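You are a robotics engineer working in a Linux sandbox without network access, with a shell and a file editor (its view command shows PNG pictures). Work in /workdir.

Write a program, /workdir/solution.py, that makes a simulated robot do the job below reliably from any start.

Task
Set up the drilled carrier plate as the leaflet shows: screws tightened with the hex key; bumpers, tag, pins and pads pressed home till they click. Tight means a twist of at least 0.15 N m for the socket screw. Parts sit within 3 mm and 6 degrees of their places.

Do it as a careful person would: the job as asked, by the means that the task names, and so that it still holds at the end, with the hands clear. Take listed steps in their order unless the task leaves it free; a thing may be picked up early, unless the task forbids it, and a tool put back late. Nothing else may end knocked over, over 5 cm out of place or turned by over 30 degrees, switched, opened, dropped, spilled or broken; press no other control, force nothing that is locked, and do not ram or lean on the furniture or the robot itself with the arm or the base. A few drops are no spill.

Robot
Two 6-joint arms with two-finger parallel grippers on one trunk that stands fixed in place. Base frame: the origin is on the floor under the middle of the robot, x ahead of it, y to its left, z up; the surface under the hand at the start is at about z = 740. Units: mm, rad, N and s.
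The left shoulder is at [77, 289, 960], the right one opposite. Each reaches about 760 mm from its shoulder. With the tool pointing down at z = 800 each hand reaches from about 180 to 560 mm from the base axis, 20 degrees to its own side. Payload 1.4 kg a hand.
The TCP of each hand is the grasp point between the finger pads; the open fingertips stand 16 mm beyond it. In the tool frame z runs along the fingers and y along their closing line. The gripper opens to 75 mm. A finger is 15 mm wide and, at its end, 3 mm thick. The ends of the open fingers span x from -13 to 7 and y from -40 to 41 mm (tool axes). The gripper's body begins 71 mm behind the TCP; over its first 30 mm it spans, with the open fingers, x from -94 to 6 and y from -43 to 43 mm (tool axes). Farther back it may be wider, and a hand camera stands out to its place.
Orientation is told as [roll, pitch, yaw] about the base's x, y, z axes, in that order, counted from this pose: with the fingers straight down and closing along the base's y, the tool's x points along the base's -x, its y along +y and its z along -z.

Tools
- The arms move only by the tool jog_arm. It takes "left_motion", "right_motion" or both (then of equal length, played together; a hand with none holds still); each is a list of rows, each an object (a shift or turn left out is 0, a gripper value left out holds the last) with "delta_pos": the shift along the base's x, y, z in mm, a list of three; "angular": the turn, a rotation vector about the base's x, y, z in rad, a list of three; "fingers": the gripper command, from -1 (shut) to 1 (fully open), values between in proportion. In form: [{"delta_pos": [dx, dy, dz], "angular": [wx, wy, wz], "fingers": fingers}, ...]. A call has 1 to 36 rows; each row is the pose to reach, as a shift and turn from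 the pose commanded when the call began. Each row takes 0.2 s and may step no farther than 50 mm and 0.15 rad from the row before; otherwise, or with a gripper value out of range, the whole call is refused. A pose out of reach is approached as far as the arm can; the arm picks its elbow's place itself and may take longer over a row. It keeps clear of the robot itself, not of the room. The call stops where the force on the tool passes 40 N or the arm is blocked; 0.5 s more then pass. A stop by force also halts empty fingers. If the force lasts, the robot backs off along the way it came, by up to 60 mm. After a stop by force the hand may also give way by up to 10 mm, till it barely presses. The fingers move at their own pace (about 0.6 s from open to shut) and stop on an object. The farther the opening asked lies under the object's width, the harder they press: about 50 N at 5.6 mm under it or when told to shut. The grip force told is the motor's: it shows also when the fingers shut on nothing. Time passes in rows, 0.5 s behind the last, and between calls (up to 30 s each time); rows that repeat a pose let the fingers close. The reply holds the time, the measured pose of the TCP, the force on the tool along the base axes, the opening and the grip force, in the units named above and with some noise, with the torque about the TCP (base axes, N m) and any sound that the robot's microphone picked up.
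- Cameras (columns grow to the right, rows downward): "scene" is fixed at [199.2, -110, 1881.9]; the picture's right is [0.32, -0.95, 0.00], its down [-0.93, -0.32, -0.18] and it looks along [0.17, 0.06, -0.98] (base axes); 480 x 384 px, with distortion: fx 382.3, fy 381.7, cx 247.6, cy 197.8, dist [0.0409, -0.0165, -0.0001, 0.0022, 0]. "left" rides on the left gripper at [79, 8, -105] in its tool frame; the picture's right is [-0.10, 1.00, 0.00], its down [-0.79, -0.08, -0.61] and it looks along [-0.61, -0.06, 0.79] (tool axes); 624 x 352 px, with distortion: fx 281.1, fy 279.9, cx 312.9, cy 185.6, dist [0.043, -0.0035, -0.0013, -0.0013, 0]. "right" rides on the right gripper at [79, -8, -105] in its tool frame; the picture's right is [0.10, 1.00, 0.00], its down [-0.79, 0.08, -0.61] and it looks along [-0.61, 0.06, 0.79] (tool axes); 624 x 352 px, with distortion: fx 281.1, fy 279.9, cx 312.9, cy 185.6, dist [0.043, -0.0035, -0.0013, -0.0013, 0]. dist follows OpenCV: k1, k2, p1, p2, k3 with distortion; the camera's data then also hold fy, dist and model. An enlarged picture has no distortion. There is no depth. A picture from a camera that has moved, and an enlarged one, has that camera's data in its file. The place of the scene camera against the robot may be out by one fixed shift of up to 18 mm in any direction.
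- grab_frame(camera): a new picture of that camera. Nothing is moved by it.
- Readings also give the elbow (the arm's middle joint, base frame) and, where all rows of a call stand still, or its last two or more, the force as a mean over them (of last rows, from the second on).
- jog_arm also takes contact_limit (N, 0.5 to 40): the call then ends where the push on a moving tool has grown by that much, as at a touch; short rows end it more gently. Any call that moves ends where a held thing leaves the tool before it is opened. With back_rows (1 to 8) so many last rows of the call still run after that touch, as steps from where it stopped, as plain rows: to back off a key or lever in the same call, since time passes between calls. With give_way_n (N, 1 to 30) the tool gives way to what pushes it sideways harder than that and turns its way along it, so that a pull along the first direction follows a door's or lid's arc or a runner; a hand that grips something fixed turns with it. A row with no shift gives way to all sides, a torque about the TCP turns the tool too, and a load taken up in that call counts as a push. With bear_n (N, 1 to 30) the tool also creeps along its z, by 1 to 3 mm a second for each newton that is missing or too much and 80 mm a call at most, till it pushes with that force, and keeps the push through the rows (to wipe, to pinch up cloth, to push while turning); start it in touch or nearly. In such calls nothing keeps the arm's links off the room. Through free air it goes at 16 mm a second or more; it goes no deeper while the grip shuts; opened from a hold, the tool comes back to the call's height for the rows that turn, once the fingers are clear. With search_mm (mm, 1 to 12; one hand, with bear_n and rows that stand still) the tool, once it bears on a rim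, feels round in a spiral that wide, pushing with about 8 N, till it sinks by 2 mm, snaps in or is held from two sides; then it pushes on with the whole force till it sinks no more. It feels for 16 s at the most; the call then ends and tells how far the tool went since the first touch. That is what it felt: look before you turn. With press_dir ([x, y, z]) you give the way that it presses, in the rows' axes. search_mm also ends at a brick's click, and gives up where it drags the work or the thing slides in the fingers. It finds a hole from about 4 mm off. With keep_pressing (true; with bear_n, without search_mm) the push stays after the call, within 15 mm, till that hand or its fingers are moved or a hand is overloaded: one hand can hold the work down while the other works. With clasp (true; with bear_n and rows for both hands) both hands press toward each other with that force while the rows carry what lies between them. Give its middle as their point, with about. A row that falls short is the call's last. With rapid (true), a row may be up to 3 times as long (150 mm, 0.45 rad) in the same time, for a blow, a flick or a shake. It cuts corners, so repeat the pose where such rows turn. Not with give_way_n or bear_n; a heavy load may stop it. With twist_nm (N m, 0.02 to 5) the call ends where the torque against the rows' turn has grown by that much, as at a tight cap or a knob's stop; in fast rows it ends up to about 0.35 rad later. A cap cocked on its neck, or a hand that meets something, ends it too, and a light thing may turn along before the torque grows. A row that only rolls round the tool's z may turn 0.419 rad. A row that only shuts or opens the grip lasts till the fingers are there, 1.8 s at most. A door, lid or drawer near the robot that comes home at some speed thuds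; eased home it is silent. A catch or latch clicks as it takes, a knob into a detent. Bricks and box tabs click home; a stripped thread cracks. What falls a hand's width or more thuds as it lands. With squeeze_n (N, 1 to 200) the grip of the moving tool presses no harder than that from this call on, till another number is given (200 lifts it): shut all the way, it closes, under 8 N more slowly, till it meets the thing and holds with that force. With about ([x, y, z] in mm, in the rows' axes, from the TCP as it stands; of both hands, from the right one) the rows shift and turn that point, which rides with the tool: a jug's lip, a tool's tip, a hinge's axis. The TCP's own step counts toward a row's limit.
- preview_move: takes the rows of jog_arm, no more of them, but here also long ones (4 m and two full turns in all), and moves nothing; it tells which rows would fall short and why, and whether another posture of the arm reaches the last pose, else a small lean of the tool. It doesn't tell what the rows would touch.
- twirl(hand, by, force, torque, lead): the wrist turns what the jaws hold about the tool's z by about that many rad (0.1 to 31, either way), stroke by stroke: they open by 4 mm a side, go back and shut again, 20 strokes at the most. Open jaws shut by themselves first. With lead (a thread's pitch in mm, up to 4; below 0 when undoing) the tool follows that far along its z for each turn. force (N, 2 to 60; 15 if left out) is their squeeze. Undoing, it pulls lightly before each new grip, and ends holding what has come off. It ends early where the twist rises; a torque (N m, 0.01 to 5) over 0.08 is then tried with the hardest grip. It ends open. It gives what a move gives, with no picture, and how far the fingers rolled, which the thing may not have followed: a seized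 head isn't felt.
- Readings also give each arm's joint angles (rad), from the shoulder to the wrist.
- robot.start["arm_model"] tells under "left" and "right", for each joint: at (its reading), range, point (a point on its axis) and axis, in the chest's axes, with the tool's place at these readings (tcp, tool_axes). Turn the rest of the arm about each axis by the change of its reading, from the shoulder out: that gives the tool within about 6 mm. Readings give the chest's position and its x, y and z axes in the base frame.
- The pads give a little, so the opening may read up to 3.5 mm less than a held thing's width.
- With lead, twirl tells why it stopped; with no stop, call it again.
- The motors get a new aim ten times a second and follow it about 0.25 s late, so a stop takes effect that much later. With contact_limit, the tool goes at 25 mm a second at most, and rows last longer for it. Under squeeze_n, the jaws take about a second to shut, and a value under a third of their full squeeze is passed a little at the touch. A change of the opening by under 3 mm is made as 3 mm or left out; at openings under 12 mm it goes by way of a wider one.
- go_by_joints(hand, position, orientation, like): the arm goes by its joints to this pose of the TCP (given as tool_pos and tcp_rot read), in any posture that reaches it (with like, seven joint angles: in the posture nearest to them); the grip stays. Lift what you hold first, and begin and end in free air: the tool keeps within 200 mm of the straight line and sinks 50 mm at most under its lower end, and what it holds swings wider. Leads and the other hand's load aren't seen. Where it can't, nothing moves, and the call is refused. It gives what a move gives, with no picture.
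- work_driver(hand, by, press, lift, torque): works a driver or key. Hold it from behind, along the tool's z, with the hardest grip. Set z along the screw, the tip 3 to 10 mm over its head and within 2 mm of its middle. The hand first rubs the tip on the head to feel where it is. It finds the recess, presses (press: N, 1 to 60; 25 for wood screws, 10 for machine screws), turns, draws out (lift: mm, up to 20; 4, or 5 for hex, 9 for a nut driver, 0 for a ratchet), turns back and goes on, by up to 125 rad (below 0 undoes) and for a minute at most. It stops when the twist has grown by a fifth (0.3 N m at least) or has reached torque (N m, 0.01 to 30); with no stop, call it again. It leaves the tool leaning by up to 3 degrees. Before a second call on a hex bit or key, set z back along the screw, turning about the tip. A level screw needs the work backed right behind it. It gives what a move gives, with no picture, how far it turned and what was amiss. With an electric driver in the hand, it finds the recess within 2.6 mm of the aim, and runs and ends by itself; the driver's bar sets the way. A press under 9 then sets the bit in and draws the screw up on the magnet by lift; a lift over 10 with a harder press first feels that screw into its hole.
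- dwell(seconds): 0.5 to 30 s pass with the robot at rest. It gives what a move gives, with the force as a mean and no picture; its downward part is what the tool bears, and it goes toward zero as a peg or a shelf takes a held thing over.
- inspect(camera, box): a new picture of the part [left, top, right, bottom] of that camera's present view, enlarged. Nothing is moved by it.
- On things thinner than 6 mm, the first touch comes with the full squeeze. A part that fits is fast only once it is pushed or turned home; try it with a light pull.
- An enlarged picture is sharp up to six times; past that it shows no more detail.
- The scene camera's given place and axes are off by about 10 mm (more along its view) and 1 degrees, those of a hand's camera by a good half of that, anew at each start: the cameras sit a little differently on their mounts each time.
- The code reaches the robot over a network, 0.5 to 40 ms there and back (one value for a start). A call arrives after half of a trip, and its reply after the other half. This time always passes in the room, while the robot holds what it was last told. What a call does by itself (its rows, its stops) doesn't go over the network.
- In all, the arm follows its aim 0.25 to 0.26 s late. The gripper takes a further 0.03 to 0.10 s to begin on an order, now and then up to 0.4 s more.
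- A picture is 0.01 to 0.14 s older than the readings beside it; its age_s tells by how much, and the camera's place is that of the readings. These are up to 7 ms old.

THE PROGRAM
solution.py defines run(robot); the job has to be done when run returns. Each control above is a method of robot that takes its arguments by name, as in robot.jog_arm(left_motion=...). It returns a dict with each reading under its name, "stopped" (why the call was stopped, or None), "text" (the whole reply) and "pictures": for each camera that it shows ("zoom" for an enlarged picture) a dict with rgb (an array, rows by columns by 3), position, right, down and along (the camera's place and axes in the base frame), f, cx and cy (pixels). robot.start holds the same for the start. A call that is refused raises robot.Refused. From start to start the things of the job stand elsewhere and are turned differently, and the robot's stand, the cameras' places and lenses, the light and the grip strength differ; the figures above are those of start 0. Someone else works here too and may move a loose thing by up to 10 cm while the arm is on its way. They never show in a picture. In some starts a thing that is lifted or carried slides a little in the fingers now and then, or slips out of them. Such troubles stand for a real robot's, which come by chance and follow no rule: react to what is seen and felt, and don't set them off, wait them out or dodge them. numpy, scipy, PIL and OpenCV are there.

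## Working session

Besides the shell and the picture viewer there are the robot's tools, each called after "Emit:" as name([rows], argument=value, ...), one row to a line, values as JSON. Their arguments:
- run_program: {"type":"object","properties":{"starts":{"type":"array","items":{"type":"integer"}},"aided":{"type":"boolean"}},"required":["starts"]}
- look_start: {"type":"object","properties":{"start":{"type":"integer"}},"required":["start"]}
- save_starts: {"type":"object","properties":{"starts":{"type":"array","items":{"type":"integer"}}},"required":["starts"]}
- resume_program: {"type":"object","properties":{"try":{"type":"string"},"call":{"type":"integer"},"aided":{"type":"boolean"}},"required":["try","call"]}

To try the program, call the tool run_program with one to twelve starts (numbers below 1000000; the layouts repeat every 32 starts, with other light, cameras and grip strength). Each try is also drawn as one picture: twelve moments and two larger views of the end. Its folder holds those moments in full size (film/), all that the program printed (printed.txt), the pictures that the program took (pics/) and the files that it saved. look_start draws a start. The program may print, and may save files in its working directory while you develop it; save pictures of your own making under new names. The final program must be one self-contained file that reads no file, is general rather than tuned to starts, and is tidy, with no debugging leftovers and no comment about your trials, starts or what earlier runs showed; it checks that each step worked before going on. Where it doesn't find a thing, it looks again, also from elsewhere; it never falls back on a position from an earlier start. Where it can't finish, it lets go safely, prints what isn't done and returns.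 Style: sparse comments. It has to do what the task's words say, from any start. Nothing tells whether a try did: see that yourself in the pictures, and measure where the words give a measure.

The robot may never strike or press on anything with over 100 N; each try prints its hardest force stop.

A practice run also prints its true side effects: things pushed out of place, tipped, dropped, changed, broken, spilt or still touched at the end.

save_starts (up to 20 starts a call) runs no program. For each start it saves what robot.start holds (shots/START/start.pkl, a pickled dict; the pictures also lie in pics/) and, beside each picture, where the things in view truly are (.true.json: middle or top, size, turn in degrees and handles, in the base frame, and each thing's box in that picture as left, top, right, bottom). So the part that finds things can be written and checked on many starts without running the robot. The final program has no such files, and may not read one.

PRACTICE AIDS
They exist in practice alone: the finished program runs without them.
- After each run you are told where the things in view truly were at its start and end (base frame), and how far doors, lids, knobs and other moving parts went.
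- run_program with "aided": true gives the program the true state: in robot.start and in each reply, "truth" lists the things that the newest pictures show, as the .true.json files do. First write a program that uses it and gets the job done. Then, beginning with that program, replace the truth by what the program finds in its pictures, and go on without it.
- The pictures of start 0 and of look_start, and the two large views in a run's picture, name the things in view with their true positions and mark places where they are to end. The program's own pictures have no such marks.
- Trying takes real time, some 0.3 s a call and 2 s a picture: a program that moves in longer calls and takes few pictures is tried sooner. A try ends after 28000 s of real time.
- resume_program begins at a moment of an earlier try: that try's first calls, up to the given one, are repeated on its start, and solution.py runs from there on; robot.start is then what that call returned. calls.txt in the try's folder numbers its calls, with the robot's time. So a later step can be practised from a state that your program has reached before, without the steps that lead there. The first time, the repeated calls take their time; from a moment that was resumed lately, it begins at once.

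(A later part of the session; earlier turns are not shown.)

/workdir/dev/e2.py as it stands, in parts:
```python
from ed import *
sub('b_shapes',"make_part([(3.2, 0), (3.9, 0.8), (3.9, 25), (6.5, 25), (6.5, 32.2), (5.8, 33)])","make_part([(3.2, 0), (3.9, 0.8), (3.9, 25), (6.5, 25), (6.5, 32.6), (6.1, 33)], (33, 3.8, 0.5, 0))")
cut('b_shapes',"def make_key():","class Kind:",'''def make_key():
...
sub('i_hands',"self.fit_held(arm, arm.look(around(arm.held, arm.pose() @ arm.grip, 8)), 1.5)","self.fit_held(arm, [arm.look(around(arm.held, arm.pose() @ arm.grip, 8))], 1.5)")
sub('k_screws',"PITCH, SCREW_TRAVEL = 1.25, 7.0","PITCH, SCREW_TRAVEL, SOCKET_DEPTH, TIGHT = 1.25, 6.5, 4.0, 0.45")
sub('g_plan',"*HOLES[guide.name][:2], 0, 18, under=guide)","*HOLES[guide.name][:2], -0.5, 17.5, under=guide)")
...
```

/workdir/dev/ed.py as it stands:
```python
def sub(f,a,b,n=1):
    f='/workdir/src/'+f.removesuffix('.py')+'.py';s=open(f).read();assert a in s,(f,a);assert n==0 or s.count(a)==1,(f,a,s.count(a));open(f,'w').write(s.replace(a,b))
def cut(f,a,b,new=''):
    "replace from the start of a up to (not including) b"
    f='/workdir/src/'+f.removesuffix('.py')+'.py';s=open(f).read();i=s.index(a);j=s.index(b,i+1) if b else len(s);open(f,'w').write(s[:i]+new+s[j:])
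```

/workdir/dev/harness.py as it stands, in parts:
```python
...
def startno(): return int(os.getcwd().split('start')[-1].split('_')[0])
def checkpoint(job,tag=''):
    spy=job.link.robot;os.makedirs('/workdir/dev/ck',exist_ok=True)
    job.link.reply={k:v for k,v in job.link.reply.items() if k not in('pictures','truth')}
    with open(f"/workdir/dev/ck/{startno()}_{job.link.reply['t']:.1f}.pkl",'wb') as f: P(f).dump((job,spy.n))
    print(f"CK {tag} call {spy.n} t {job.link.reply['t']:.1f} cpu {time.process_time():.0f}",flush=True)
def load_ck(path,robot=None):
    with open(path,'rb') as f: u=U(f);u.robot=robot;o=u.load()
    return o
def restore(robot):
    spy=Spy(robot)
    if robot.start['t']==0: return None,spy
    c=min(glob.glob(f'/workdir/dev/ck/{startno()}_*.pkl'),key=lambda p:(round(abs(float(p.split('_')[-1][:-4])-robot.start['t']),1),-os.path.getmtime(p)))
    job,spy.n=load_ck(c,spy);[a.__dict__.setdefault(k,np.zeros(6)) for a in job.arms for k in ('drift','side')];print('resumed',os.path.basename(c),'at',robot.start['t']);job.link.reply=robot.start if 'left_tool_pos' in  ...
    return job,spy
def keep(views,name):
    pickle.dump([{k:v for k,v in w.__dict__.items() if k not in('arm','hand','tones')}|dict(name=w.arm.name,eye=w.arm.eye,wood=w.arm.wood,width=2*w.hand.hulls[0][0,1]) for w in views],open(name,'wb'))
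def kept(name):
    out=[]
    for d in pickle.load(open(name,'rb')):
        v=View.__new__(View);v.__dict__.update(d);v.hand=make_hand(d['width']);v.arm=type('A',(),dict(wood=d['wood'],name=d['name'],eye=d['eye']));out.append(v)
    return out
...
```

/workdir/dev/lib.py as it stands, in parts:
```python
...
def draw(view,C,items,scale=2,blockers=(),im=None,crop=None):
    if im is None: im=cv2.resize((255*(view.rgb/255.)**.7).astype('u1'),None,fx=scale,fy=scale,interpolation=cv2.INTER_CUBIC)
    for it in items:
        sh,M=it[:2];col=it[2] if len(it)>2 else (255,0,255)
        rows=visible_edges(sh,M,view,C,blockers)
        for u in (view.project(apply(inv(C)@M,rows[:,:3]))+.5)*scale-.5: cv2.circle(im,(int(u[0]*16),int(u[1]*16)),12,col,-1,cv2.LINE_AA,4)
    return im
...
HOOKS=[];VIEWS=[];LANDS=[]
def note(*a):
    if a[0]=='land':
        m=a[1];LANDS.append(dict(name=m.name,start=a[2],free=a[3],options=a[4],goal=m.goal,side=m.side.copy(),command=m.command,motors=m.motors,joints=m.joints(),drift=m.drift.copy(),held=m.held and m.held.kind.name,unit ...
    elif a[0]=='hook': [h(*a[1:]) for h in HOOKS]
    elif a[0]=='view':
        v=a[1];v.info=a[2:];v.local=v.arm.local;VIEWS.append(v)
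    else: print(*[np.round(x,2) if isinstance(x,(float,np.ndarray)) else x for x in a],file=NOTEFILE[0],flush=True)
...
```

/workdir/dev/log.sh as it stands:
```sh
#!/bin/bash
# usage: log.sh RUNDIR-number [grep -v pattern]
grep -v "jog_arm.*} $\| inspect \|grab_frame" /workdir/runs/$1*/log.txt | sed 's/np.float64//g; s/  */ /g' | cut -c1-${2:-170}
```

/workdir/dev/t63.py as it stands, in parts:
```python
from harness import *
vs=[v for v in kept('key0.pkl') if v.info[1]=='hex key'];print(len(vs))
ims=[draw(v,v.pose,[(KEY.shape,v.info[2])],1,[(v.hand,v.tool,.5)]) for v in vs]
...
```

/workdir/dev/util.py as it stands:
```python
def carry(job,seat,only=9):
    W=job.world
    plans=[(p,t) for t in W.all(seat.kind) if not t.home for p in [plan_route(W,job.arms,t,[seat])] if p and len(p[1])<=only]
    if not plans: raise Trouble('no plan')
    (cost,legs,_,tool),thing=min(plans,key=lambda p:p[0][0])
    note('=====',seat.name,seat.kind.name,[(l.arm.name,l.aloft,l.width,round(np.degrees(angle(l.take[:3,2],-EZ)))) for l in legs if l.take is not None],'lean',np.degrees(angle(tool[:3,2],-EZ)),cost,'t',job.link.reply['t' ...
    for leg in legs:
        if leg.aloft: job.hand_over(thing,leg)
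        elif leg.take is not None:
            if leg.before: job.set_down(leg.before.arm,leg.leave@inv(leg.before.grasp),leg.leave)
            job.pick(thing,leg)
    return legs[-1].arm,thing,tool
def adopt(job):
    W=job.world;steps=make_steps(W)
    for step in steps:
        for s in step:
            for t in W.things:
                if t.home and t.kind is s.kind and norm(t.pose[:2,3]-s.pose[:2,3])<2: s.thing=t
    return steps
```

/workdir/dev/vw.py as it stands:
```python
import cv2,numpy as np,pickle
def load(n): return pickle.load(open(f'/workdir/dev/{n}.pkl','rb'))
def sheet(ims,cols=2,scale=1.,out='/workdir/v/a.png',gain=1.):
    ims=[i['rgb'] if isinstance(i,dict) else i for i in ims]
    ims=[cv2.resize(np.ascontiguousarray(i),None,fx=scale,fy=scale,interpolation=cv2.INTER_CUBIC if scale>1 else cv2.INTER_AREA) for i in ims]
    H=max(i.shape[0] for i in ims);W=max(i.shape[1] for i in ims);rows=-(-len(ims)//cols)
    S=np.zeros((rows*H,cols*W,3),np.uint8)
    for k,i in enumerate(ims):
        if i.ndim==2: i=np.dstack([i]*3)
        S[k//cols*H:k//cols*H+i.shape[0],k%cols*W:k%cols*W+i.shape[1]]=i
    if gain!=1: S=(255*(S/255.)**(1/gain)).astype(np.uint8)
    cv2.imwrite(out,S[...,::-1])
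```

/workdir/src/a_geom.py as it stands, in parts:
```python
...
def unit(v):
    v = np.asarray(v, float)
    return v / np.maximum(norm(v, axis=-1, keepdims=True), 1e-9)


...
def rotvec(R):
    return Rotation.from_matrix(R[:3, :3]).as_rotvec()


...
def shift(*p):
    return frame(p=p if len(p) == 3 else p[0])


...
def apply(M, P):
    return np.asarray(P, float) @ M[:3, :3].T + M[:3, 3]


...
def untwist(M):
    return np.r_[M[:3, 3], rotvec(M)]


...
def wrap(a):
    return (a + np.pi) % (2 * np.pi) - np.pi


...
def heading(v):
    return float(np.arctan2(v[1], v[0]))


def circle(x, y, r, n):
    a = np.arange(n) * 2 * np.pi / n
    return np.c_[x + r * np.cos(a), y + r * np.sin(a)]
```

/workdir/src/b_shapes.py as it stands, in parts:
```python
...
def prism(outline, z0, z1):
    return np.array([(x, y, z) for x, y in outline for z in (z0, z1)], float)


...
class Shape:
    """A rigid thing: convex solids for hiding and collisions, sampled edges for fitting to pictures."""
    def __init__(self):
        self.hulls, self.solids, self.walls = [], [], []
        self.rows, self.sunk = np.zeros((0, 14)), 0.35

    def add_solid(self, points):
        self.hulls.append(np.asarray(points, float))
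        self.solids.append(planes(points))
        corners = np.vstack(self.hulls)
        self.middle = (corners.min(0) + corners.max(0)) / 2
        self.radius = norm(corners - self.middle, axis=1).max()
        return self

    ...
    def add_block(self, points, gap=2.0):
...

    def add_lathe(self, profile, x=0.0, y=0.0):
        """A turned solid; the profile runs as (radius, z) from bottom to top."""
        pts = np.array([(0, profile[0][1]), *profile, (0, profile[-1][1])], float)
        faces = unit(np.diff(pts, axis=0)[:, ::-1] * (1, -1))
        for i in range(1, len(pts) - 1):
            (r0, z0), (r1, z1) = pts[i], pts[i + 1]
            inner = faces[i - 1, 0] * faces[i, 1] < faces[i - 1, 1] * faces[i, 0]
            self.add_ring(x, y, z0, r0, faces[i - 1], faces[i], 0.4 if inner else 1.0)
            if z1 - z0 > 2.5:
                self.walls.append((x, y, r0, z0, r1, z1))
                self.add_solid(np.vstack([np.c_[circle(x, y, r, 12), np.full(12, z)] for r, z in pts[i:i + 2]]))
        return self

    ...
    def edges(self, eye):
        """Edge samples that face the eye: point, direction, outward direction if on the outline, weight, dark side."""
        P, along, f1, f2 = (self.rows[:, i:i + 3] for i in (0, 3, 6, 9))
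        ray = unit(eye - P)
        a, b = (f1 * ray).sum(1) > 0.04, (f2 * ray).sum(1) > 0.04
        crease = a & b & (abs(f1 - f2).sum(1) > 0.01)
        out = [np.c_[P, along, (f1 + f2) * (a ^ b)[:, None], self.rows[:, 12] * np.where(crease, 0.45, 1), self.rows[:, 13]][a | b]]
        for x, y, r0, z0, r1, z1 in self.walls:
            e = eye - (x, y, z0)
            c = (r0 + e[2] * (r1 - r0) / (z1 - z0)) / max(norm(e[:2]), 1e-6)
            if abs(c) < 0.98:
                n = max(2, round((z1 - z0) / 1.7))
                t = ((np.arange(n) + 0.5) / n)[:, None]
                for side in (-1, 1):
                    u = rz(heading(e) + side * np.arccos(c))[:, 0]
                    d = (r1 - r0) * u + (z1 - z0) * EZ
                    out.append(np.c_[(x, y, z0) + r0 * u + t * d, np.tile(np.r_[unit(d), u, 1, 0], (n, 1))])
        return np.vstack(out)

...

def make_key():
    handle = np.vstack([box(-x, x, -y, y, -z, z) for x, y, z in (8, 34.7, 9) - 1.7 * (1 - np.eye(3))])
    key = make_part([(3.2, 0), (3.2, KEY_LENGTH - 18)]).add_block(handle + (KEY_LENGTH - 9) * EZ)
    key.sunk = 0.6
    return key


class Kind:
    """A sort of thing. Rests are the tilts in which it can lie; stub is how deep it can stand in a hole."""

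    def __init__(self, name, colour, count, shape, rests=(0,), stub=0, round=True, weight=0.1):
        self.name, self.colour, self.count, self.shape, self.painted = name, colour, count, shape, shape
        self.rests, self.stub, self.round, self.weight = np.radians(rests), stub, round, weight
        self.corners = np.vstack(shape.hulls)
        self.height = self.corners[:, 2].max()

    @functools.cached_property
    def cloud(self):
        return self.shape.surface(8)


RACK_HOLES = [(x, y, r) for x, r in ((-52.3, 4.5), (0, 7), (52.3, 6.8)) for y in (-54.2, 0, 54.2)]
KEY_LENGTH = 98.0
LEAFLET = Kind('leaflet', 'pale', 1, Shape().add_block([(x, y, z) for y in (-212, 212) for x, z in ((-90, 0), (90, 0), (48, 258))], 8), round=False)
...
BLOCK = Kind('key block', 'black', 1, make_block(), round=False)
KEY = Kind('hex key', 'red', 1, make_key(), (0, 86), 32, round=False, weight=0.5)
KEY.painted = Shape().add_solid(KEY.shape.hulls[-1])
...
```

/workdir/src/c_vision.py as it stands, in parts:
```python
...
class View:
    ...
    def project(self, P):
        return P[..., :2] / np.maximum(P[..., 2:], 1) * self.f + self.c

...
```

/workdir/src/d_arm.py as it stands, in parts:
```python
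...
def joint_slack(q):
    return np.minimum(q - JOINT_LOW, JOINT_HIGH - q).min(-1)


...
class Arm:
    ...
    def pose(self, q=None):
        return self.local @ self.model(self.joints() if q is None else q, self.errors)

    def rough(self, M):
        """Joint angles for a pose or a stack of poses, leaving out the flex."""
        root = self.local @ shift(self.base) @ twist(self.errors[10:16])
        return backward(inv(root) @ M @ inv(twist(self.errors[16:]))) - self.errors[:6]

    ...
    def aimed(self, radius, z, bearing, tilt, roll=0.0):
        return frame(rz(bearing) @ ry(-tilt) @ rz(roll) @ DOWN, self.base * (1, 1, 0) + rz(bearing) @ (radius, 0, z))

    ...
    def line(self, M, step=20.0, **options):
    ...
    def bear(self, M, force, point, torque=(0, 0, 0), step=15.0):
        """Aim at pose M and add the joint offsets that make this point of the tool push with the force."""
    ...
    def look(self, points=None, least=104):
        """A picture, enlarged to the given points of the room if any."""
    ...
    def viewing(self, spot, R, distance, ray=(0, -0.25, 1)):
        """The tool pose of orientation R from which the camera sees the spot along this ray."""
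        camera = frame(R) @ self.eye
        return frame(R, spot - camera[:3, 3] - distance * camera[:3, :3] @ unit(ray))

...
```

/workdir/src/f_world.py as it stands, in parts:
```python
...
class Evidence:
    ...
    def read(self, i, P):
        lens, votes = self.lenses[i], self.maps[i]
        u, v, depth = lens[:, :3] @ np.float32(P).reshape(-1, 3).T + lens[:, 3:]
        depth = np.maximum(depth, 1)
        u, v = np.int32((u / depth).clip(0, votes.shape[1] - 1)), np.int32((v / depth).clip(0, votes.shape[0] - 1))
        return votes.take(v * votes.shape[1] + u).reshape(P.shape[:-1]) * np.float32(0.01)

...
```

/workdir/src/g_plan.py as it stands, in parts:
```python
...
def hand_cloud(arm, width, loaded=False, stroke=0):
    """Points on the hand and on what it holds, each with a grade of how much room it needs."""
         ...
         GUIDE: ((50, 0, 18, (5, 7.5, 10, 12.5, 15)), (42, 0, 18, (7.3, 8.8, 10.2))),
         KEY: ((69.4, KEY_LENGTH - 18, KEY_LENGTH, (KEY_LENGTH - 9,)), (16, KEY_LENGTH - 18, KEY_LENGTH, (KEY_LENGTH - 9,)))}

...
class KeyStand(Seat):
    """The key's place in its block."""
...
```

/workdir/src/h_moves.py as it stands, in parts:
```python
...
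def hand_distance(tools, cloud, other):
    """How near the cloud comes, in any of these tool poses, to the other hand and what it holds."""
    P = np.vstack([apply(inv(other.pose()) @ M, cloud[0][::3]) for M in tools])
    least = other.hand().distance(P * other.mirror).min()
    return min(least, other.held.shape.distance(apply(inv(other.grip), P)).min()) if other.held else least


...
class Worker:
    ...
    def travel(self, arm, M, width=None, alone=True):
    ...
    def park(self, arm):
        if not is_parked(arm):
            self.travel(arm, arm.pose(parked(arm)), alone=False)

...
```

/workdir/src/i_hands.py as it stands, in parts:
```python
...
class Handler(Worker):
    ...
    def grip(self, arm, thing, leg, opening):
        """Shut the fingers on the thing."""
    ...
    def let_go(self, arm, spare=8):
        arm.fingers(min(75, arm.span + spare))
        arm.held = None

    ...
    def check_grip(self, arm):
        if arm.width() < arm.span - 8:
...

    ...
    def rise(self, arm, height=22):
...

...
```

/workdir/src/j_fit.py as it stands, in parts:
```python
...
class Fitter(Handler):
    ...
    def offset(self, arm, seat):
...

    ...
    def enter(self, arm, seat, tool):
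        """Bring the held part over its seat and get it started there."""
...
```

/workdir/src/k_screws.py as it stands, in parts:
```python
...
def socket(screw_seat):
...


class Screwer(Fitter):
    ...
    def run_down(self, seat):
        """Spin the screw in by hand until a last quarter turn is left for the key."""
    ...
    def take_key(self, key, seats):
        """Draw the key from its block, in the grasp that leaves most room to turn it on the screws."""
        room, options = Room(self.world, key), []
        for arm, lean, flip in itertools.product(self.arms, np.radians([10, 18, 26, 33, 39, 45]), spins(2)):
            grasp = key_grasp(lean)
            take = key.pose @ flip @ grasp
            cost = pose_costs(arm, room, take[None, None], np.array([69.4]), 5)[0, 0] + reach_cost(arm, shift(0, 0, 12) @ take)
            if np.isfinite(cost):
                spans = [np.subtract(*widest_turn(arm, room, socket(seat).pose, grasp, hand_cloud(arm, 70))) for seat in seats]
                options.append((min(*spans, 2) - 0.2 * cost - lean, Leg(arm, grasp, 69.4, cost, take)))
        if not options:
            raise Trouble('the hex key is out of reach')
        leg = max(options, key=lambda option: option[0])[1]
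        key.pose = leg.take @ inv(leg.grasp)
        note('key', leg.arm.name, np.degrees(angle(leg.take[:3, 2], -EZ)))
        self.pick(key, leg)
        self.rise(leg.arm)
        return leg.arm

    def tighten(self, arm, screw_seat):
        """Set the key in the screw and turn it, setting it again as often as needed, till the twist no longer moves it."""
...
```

View /workdir/v/a.png

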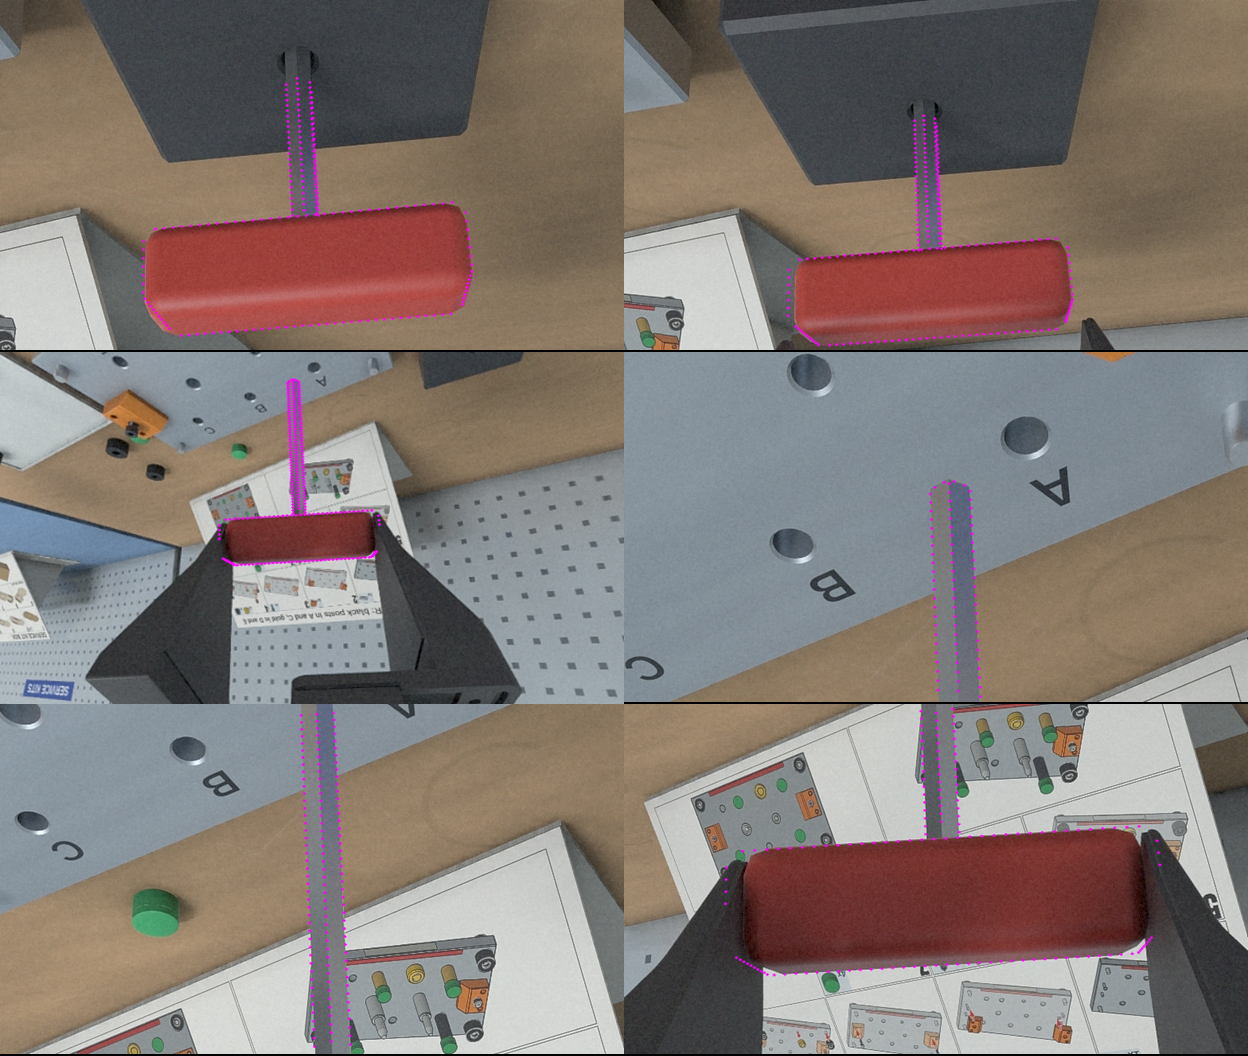

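```bash
cd /workdir/dev; export OMP_NUM_THREADS=1 OPENBLAS_NUM_THREADS=1; cat > t64.py <<'E'
from harness import *
vs=[v for v in kept('key0.pkl') if v.info[1]=='hex key']
def mk(a,b,r,L,h,w=5.95):
    core=Shape().add_block(box(r-a,a-r,r-h,h-r,L-2*b+r,L-r),1.5)
    k=Shape().add_block(prism(circle(0,0,w/np.sqrt(3),6),0,L-2*b),1.5)
    k.add_solid(np.vstack([box(-x,x,-y,y,-z,z) for x,y,z in (a,h,b)-.8*r*(1-np.eye(3))])+(L-b)*EZ);k.sunk=.5
    e=k.edges
    def f(eye):
        R=core.edges(eye);R=R[R[:,6:9].any(1)];n=unit(np.cross(R[:,3:6],eye-R[:,:3]));n*=np.sign((n*R[:,6:9]).sum(1))[:,None];R[:,:3]+=r*n
        return np.vstack([R,e(eye)])
    k.edges=f;return k
def score(p,show=False):
    k=mk(*p);S=[];out=[]
    for group in ([vs[0]],[vs[1]],vs[3:]):
        v=group[0];M=v.info[2]@shift(0,0,98-p[3]);held=len(group)>1
        bl=lambda w:[(w.hand,w.tool,.8)]+([] if held else [(Shape().add_solid(box(-30,30,-30,30,-20,33)),v.info[2],0)])
        f=fit(k,M,[(w,w.pose) for w in group],[2,1,2,.01,.03 if held else .01,.02],M@shift(0,0,p[3]-9),bl);S.append(f.score)
        out+=[draw(w,w.pose,[(k,f.pose)],1,bl(w)) for w in group]
        if show: print(apply(inv(v.tool)@f.pose,(0,0,p[3]-p[1])) if held else apply(f.pose,(0,0,p[3])),untwist(f.pose@inv(M))[3:]*57)
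    if show: sheet([out[i] for i in (0,1,4,5)],2,1);print(S)
    return S[0]+S[1]+2*S[2]
R=[(score((a,b,r,98,h)),a,b,r,h) for a in (8,9,10,11) for b in (9,10,11) for r in (3,4,5) for h in (35,36)]
R.sort(reverse=True);print(np.array(R[:8]))
_,a,b,r,h=R[0]
print([(L,round(score((a,b,r,L,h)),2)) for L in range(92,108,2)])
score((a,b,r,98,h),True)
E
time python t64.py
```

```text
[[ 3.39  8.   11.    4.   36.  ]
 [ 3.36  9.   11.    5.   36.  ]
 [ 3.32  9.   10.    3.   35.  ]
 [ 3.32  8.   11.    5.   35.  ]
 [ 3.3  10.   10.    5.   35.  ]
 [ 3.3  10.   10.    4.   35.  ]
 [ 3.3  10.   10.    3.   36.  ]
 [ 3.3  11.   10.    5.   36.  ]]
[(92, 3.39), (94, 3.38), (96, 3.38), (98, 3.39), (100, 3.43), (102, 3.42), (104, 3.41), (106, 3.36)]
[556.13 260.79 846.11] [ 0.05 -0.13 -0.3 ]
[556.08 260.69 845.16] [ 0.23  0.08 -2.35]
[-4.56 -0.23 12.01] [ 0.8   2.81 -1.75]
[0.8460948370323229, 0.8364087727685526, 0.8554446700784796]
real	0m31.633s
user	0m29.647s
sys	0m1.496s
```

View /workdir/v/a.png

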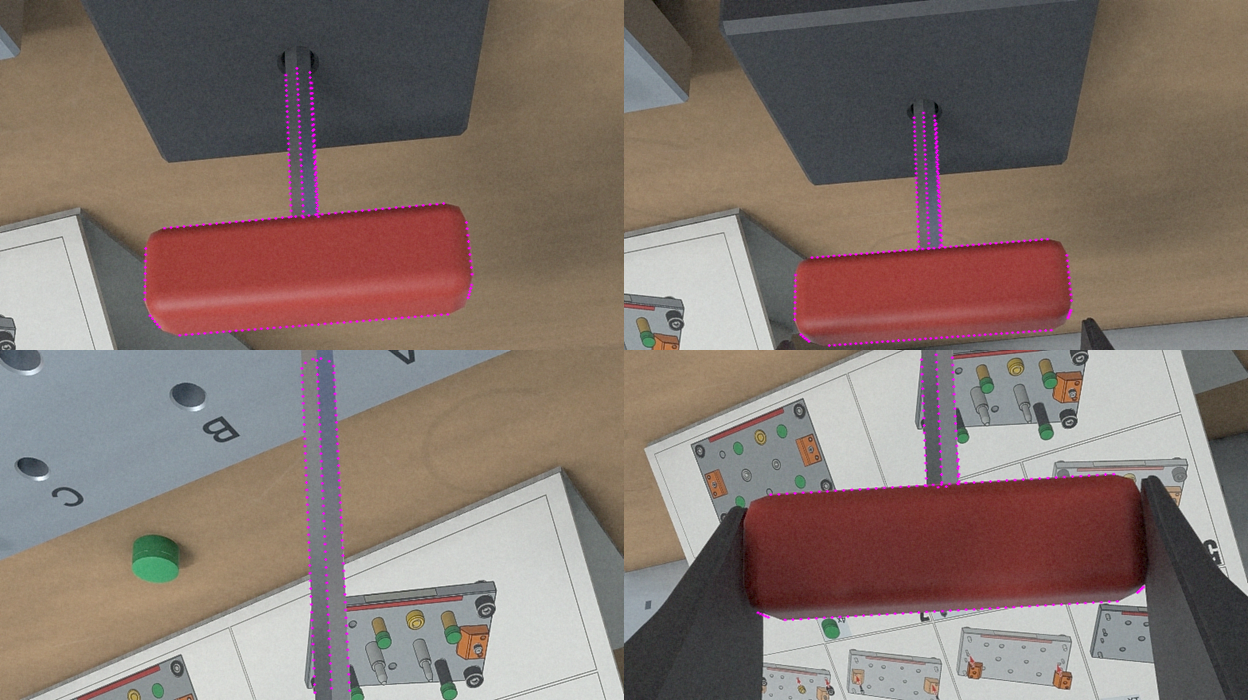

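```bash
cd /workdir/dev
cat > e3.py <<'E'
from ed import *
cut('b_shapes',"def make_key():","class Kind:",'''def make_key():
    key = Shape().add_block(prism(circle(0, 0, 3.44, 6), 0, KEY_LENGTH - 22), 1.5)
    return key.add_rounded((8, 36, 11), 4, (KEY_LENGTH - 11) * EZ)


''')
sub('b_shapes',"self.hulls, self.solids, self.walls = [], [], []","self.hulls, self.solids, self.walls, self.cores = [], [], [], []")
sub('b_shapes','''    def add_lathe(self''','''    def add_rounded(self, half, r, middle):
        """A block whose edges are rounded with radius r."""
        x, y, z = np.array(half) - r
        self.cores.append((Shape().add_block(box(-x, x, -y, y, -z, z) + middle, 1.5), r))
        return self.add_solid(np.vstack([box(-x, x, -y, y, -z, z) for x, y, z in half - 0.7 * r * (1 - np.eye(3))]) + middle)

    def add_lathe(self''')
sub('b_shapes','''        for x, y, r0, z0, r1, z1 in self.walls:
            e = eye''','''        for core, r in self.cores:
            rows = core.edges(eye)
            across = unit(np.cross(rows[:, 3:6], eye - rows[:, :3]))
            rows[:, :3] += r * across * np.sign((across * rows[:, 6:9]).sum(1, keepdims=True))
            out.append(rows[rows[:, 6:9].any(1)])
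        for x, y, r0, z0, r1, z1 in self.walls:
            e = eye''')
sub('b_shapes',"KEY_LENGTH = 98.0","KEY_LENGTH = 100.0")
sub('b_shapes',"(0, 86), 32, round=False","(0, 86), 33, round=False")
sub('g_plan',"((69.4, KEY_LENGTH - 18, KEY_LENGTH, (KEY_LENGTH - 9,)), (16, KEY_LENGTH - 18, KEY_LENGTH, (KEY_LENGTH - 9,)))","((72, KEY_LENGTH - 22, KEY_LENGTH, (KEY_LENGTH - 11,)), (16, KEY_LENGTH - 22, KEY_LENGTH, (KEY_LENGTH - 11,)))")
sub('k_screws',"(KEY_LENGTH - 9) * EZ","(KEY_LENGTH - 11) * EZ")
sub('k_screws',"np.array([69.4]), 5)","np.array([72]), 3)")
sub('k_screws',"Leg(arm, grasp, 69.4,","Leg(arm, grasp, 72,")
sub('k_screws',"hand_cloud(arm, 70)","hand_cloud(arm, 72)",0)
E
python e3.py
cat > drive.py <<'E'
exec(open('/workdir/dev/util.py').read())
def hook(job,arm,seat,at,turn,still,inside):
    if still==3 and inside and 'right' in seat.name:
        for T in (.7,1.,1.4):
            for _ in range(2):
                arm.bear(at(turn,job.offset(arm,seat)[2]),-5*EZ,arm.grip[:3,3],-T*EZ)
                turn-=wrap(turn-heading((inv(seat.pose)@arm.pose()@arm.grip)[:3,0]))
                note('more',T,np.degrees(turn),job.offset(arm,seat),np.array(job.link.reply[arm.name+'_torque']),job.link.heard)
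HOOKS.append(hook)
def run(robot):
    job,spy=restore(robot)
    job.__class__=Screwer
    W=job.world;steps=adopt(job)
    for t in W.things: t.shape=t.kind.shape
    W.bench.shape.cores=[]
    try:
        steps[1][0].local=inv(W.plate)@steps[1][0].thing.pose
        job.run_down(steps[1][1])
        checkpoint(job,'run down 2')
        key=W.all(KEY)[0];key.pose=key.pose@shift(0,0,-1);stand=KeyStand(W,W.all(BLOCK)[0],key)
        arm=job.take_key(key,steps[1]);job.rise(arm,20)
        job.travel(arm,arm.aimed(380,985,-.4,0.6))
        job.check_grip(arm)
        o=job.arms[1];spot=apply(arm.pose()@arm.grip,(0,0,45))
        for az in (0.7,1.5):
            T=[o.viewing(spot,rz(az+d)@ry(-t)@DOWN,far,(0,-.2,1)) for d in (0,-.3,-.6) for t in (.8,.6,.4) for far in (260,300,340)]
            T=[M for M in T if joint_slack(o.rough(M))>.15 and M[2,3]>880 and hand_distance([M],hand_cloud(o,75),arm)>40]
            if T:
                job.travel(o,T[0],alone=False);note('view',o.look(spot+box(-30,30,-30,30,-55,60)),'eye','hex key',arm.pose()@arm.grip)
        job.park(o)
        checkpoint(job,'key')
        for seat in steps[1]:
            job.tighten(arm,seat)
            checkpoint(job,'tight')
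        tool=stand.pose@inv(arm.grip)
        job.enter(arm,stand,tool)
        arm.line(job.aim(arm,stand.pose,tool,-1),step=8,learn=0)
        note('down',job.offset(arm,stand))
        job.let_go(arm);key.pose=stand.pose;job.rise(arm,30)
        note('view',arm.look(),'back','hex key',key.pose)
        checkpoint(job,'key back')
    except Trouble as e: print('trouble',e)
    finally: keep(VIEWS,f'/workdir/dev/ins{startno()}b.pkl');pickle.dump(LANDS,open(f'/workdir/dev/lands{startno()}.pkl','wb'))
E
export OMP_NUM_THREADS=1 OPENBLAS_NUM_THREADS=1; cat > t62.py <<'E'
from harness import *
exec(open('drive.py').read())
vs=[v for v in kept('key0.pkl') if v.info[1]=='hex key']
for g in ([vs[0]],[vs[1]],vs[3:5]):
    v=g[0];f=fit(KEY.shape,v.info[2]@shift(0,0,-2),[(w,w.pose) for w in g],[2,1,2,.01,.03,.02],v.info[2]@shift(0,0,89),lambda w:[(w.hand,w.tool,.8)],colour='red');print(f.score,f.count,untwist(inv(v.info[2])@f.pose))
job,n=load_ck(sorted(glob.glob('ck/0_593*'))[0]);job.__class__=Screwer;steps=adopt(job);W=job.world
steps[1][0].local=inv(W.plate)@steps[1][0].thing.pose;s=socket(steps[1][0]);print(s.local,len(s.landmarks.rows))
print([k for k in job.world.things[0].__dict__], [ (t.kind.name,hasattr(t.shape,'cores')) for t in W.things if not hasattr(t.shape,'cores')])
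E
python t62.py
```

```text
0.6469564196490312 276 [ 4.36 -0.32 -2.68  0.   -0.01 -0.01]
0.49367218888671216 322 [ 4.96 -0.43 -1.39  0.   -0.01 -0.04]
0.6004845453915572 395 [ 0.96 -0.47 -0.89 -0.01  0.06 -0.03]
[[  1.    -0.     0.     0.  ]
 [  0.     1.     0.   129.  ]
 [  0.     0.     1.    21.99]
 [  0.     0.     0.     1.  ]] 1225
['kind', 'pose', 'shape', 'home', 'fill', 'edges'] []
```

Emit:
resume_program(try="024_start0", call=322)

```text
start 0: the program crashed; ended at 810 s after 93 calls; force stops 0; side effects: setup key is still touched; picture: runs/025_start0/film.png
truly, at the start (base frame, mm): tall rest post middle [414.0, 237.0, 776.0], turned -124.0 degrees; tall rest post middle [291.0, 165.0, 776.0], turned 169.0 degrees; short rest post middle [289.0, 355.0, 766.0], turned 116.0 degrees; short rest post middle [275.0, 302.0, 766.0], turned -35.0 degrees; end guide middle [464.0, -449.0, 749.0], turned -19.0 degrees; end guide middle [655.0, -388.0, 749.0], turned 153.0 degrees; rest pad middle [597.0, -49.0, 747.0], turned 4.0 degrees; rest pad middle [496.0, -141.0, 747.0], turned 92.0 degrees; rest pad middle [340.0, -182.0, 755.0], turned 68.0 degrees; rest pad middle [280.0, -227.0, 747.0], turned -113.0 degrees; thin locating pin middle [407.0, 338.0, 792.0], turned -89.0 degrees; thick locating pin middle [350.0, 500.0, 752.0], turned 113.0 degrees; round data tag middle [442.0, 457.0, 751.0], turned 156.0 degrees; corner bumper middle [413.0, -359.0, 757.0], turned 11.0 degrees; corner bumper middle [498.0, -195.0, 749.0], turned 140.0 degrees; corner bumper middle [572.0, -209.0, 749.0], turned -111.0 degrees
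truly, at the end (base frame, mm): tall rest post middle [414.0, 237.0, 776.0], turned -124.0 degrees; tall rest post middle [291.0, 165.0, 776.0], turned 169.0 degrees; short rest post middle [289.0, 355.0, 766.0], turned 116.0 degrees; short rest post middle [275.0, 302.0, 766.0], turned -35.0 degrees; end guide middle [449.0, 174.0, 777.0], turned 90.0 degrees; end guide middle [450.0, -74.0, 777.0], turned -90.0 degrees; rest pad middle [597.0, -49.0, 747.0], turned 4.0 degrees; rest pad middle [496.0, -141.0, 747.0], turned 92.0 degrees; rest pad middle [340.0, -182.0, 755.0], turned 68.0 degrees; rest pad middle [280.0, -227.0, 747.0], turned -113.0 degrees; thin locating pin middle [407.0, 338.0, 792.0], turned -89.0 degrees; thick locating pin middle [350.0, 500.0, 752.0], turned 113.0 degrees; round data tag middle [442.0, 457.0, 751.0], turned 156.0 degrees; corner bumper middle [413.0, -359.0, 757.0], turned 11.0 degrees; corner bumper middle [498.0, -195.0, 749.0], turned 140.0 degrees; corner bumper middle [572.0, -209.0, 749.0], turned -111.0 degrees
resumed 0_593.5.pkl at 593.5
CK run down 2 call 393 t 768.4 cpu 6
CK key call 412 t 805.4 cpu 9
Traceback (most recent call last):
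  File "<string>", line 33, in run
  File "/workdir/src/k_screws.py", line 128, in tighten
    self.sight(arm, seat, 2.0)
    ~~~~~~~~~~^^^^^^^^^^^^^^^^
  File "/workdir/src/j_fit.py", line 26, in sight
    self.fit_held(arm, views[thing.kind.height < 42:], 0.5 * doubt, self.world.blockers(thing)(views[0])[1:])
                       ~~~~~^^^^^^^^^^^^^^^^^^^^^^^^^
TypeError: slice indices must be integers or None or have an __index__ method
```

```bash
cd /workdir; bash dev/log.sh 025 | grep -v "^at head\|^turned\|^pinched" | awk '/^gaps/{p=1} p' | awk '/^turn /{n++; if(n%4!=1) next} !/^turn /{n=0} {print}' | head -110
```

```text
gaps [6.5 5.83 5.21 4.63 3.96 3.28 2.6 2.01 1.32 0.69 0.23]
key left 38.99
examine hex key 0.73 0.82 228 [-0.17 1. 0.31]
examine hex key 0.63 0.47 225 [ 0.32 -0.9 0.62]
miss [ 0.09 -0.13 0.27 0.13 -0.22 -0.02]
closed 71.1 72 49.8 [-0.41 0.13 0.64 -0. -0.01 0.15]
held hex key 0.29 299 [ 0.39 -0.06 0.16 0.36 -0.74 0.01]
held hex key 0.53 309 [ 3.4 -0.19 5. 0.52 -0.15 0.38]
held hex key 0.62 309 [-0.04 -0.03 -0. -0.38 0.82 -0.16]
tighten [ 65.21 -105. ]
```

```bash
cd /workdir/dev; export OMP_NUM_THREADS=1 OPENBLAS_NUM_THREADS=1; python - <<'E'
from ed import *
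sub('j_fit',"views[thing.kind.height < 42:]","views if thing.kind.height > 42 else views[1:]")
E
cp ins0b.pkl key1.pkl; cat > t63.py <<'E'
from harness import *
vs=[v for v in kept('key1.pkl') if v.info[1]=='hex key'];print([v.info[0] for v in vs])
ims=[draw(v,v.pose,[(KEY.shape,v.info[2])],1,[(v.hand,v.tool,.5)]) for v in vs]
sheet(ims,2,1)
for v in vs: print(v.info[0],apply(inv(v.tool)@v.info[2],(0,0,89)),apply(v.info[2],(0,0,100)))
E
python t63.py
```

```text
['examine', 'examine', 'held', 'held', 'eye', 'eye']
examine [27.39  3.66 45.  ] [555.98 262.05 846.33]
examine [11.11 -1.37 23.04] [556.36 261.21 846.64]
held [ 1.84 -0.05 12.23] [556.8 261.  858.7]
held [ 1.86 -0.06 12.2 ] [416.29 149.13 985.41]
eye [-98.08   4.11 141.86] [416.29 149.13 985.41]
eye [-93.14   3.11 138.02] [416.29 149.13 985.41]
```

View /workdir/v/a.png

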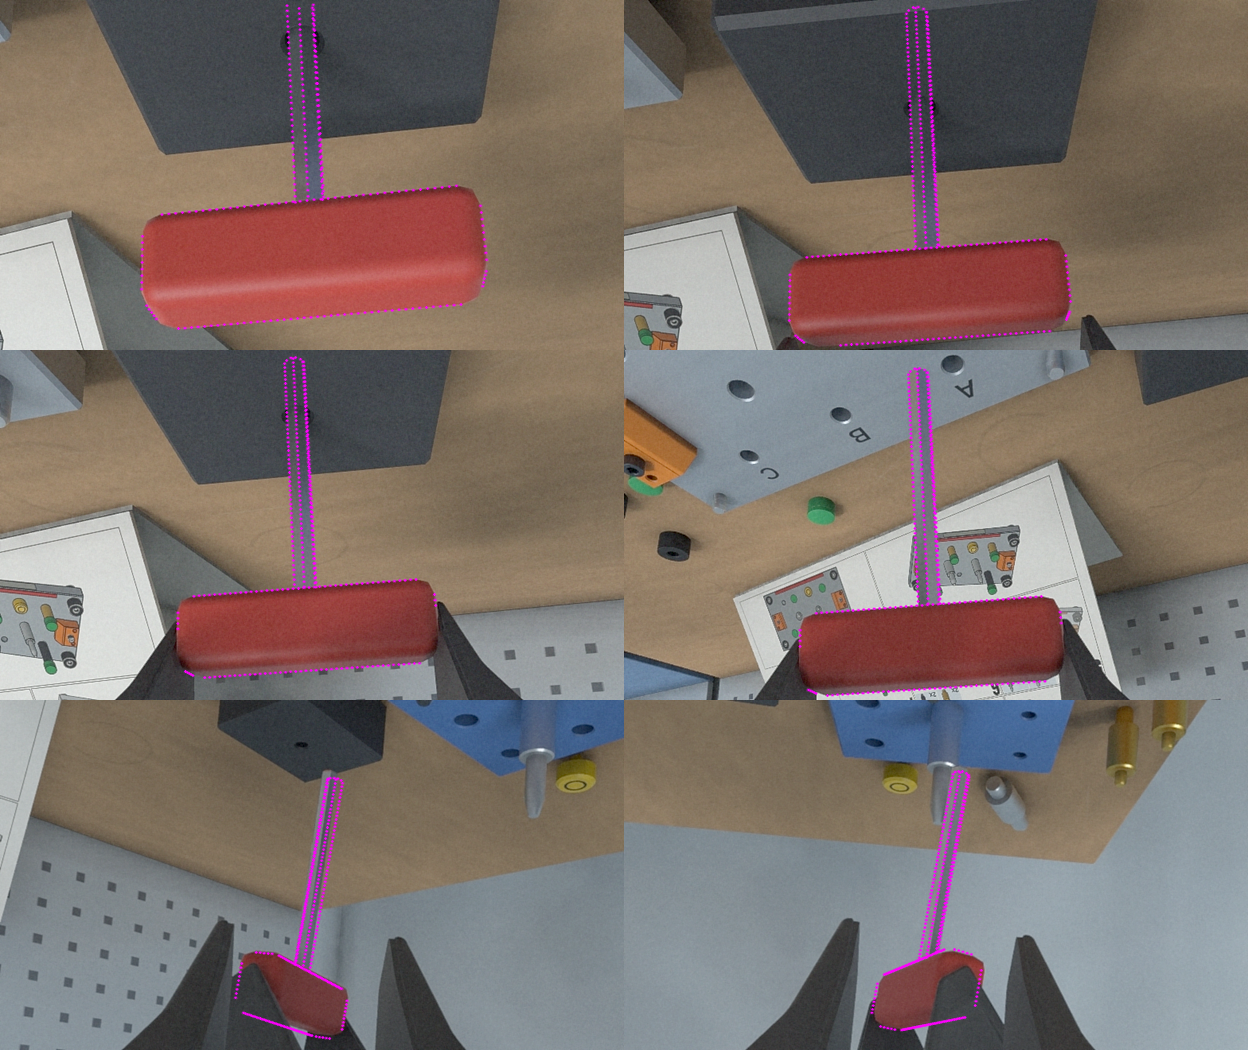

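```bash
cd /workdir/dev; export OMP_NUM_THREADS=1 OPENBLAS_NUM_THREADS=1; cat > t63.py <<'E'
from harness import *
import lib
vs=[v for v in kept('key1.pkl') if v.info[1]=='hex key'];own,e1,e2=vs[3:6];M=own.info[2]
hand=lambda w:[(w.hand,w.tool,.8),(own.hand,own.tool,.8)]
ims=[]
for L in (100,101,102,103,104,105,106,108):
    lib.KEY_LENGTH=L;k=lib.make_key();M0=M@shift(0,0,100-L);P=M@shift(0,0,89)
    f=fit(k,M0,[(own,own.pose)],[1,.4,1,.008,.05,.008],P,hand)
    out=[]
    for e in (e1,e2):
        g=fit(k,f.pose,[(e,e.pose)],[1.5,1.5,1.5,.02,.02,.02],P,hand)
        out+=[round(g.score,2),(untwist(inv(P)@g.pose@inv(f.pose)@P)*(1,1,1,57,57,57)).round(1)]
        if L in (102,104,106) : 
            u=e.project(apply(inv(e.pose),g.pose[:3,3]));ims.append(cv2.getRectSubPix(draw(e,e.pose,[(k,g.pose)],4),(300,300),tuple(map(float,u*4))))
    print(L,round(f.score,2),(rotvec(f.pose)[:2]*57).round(1),*out)
sheet(ims,6,.8)
E
python t63.py
```

```text
100 0.88 [1.  5.6] 0.86 [ 0.5  1.4 -1.  -0.4 -1.6  0.7] 0.79 [-1.5  1.3 -0.4 -0.6 -1.4 -0.6]
101 0.88 [0.9 5. ] 0.84 [-0.6 -0.5 -0.7 -0.6 -0.8  0.4] 0.8 [-1.3  0.3 -0.1 -0.8 -0.9 -0.4]
102 0.88 [0.7 4.4] 0.87 [-0.2  0.6 -0.8 -0.4 -0.3  0.6] 0.81 [-1.9  1.5 -0.3 -0.5 -0.2 -0.6]
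103 0.88 [0.5 3.8] 0.88 [ 0.4  2.3 -1.  -0.2  0.2  0.9] 0.8 [-2.5  2.8 -0.6 -0.1  0.6 -0.8]
104 0.85 [0.9 5.2] 0.87 [ 1.2  3.2 -1.2 -0.1 -1.3  1.1] 0.78 [-1.7  1.5 -0.4 -0.5 -1.  -0.6]
105 0.85 [0.9 5.1] 0.84 [ 0.3  1.2 -0.9 -0.4 -1.   0.7] 0.78 [-1.6  1.1 -0.3 -0.6 -0.9 -0.5]
106 0.85 [0.9 5.1] 0.83 [ 0.3  1.2 -0.9 -0.4 -1.   0.7] 0.77 [-1.8  1.6 -0.4 -0.5 -0.9 -0.6]
108 0.85 [0.8 5. ] 0.82 [ 0.3  1.2 -0.9 -0.4 -0.9  0.7] 0.76 [-1.8  1.5 -0.4 -0.5 -0.8 -0.6]
```

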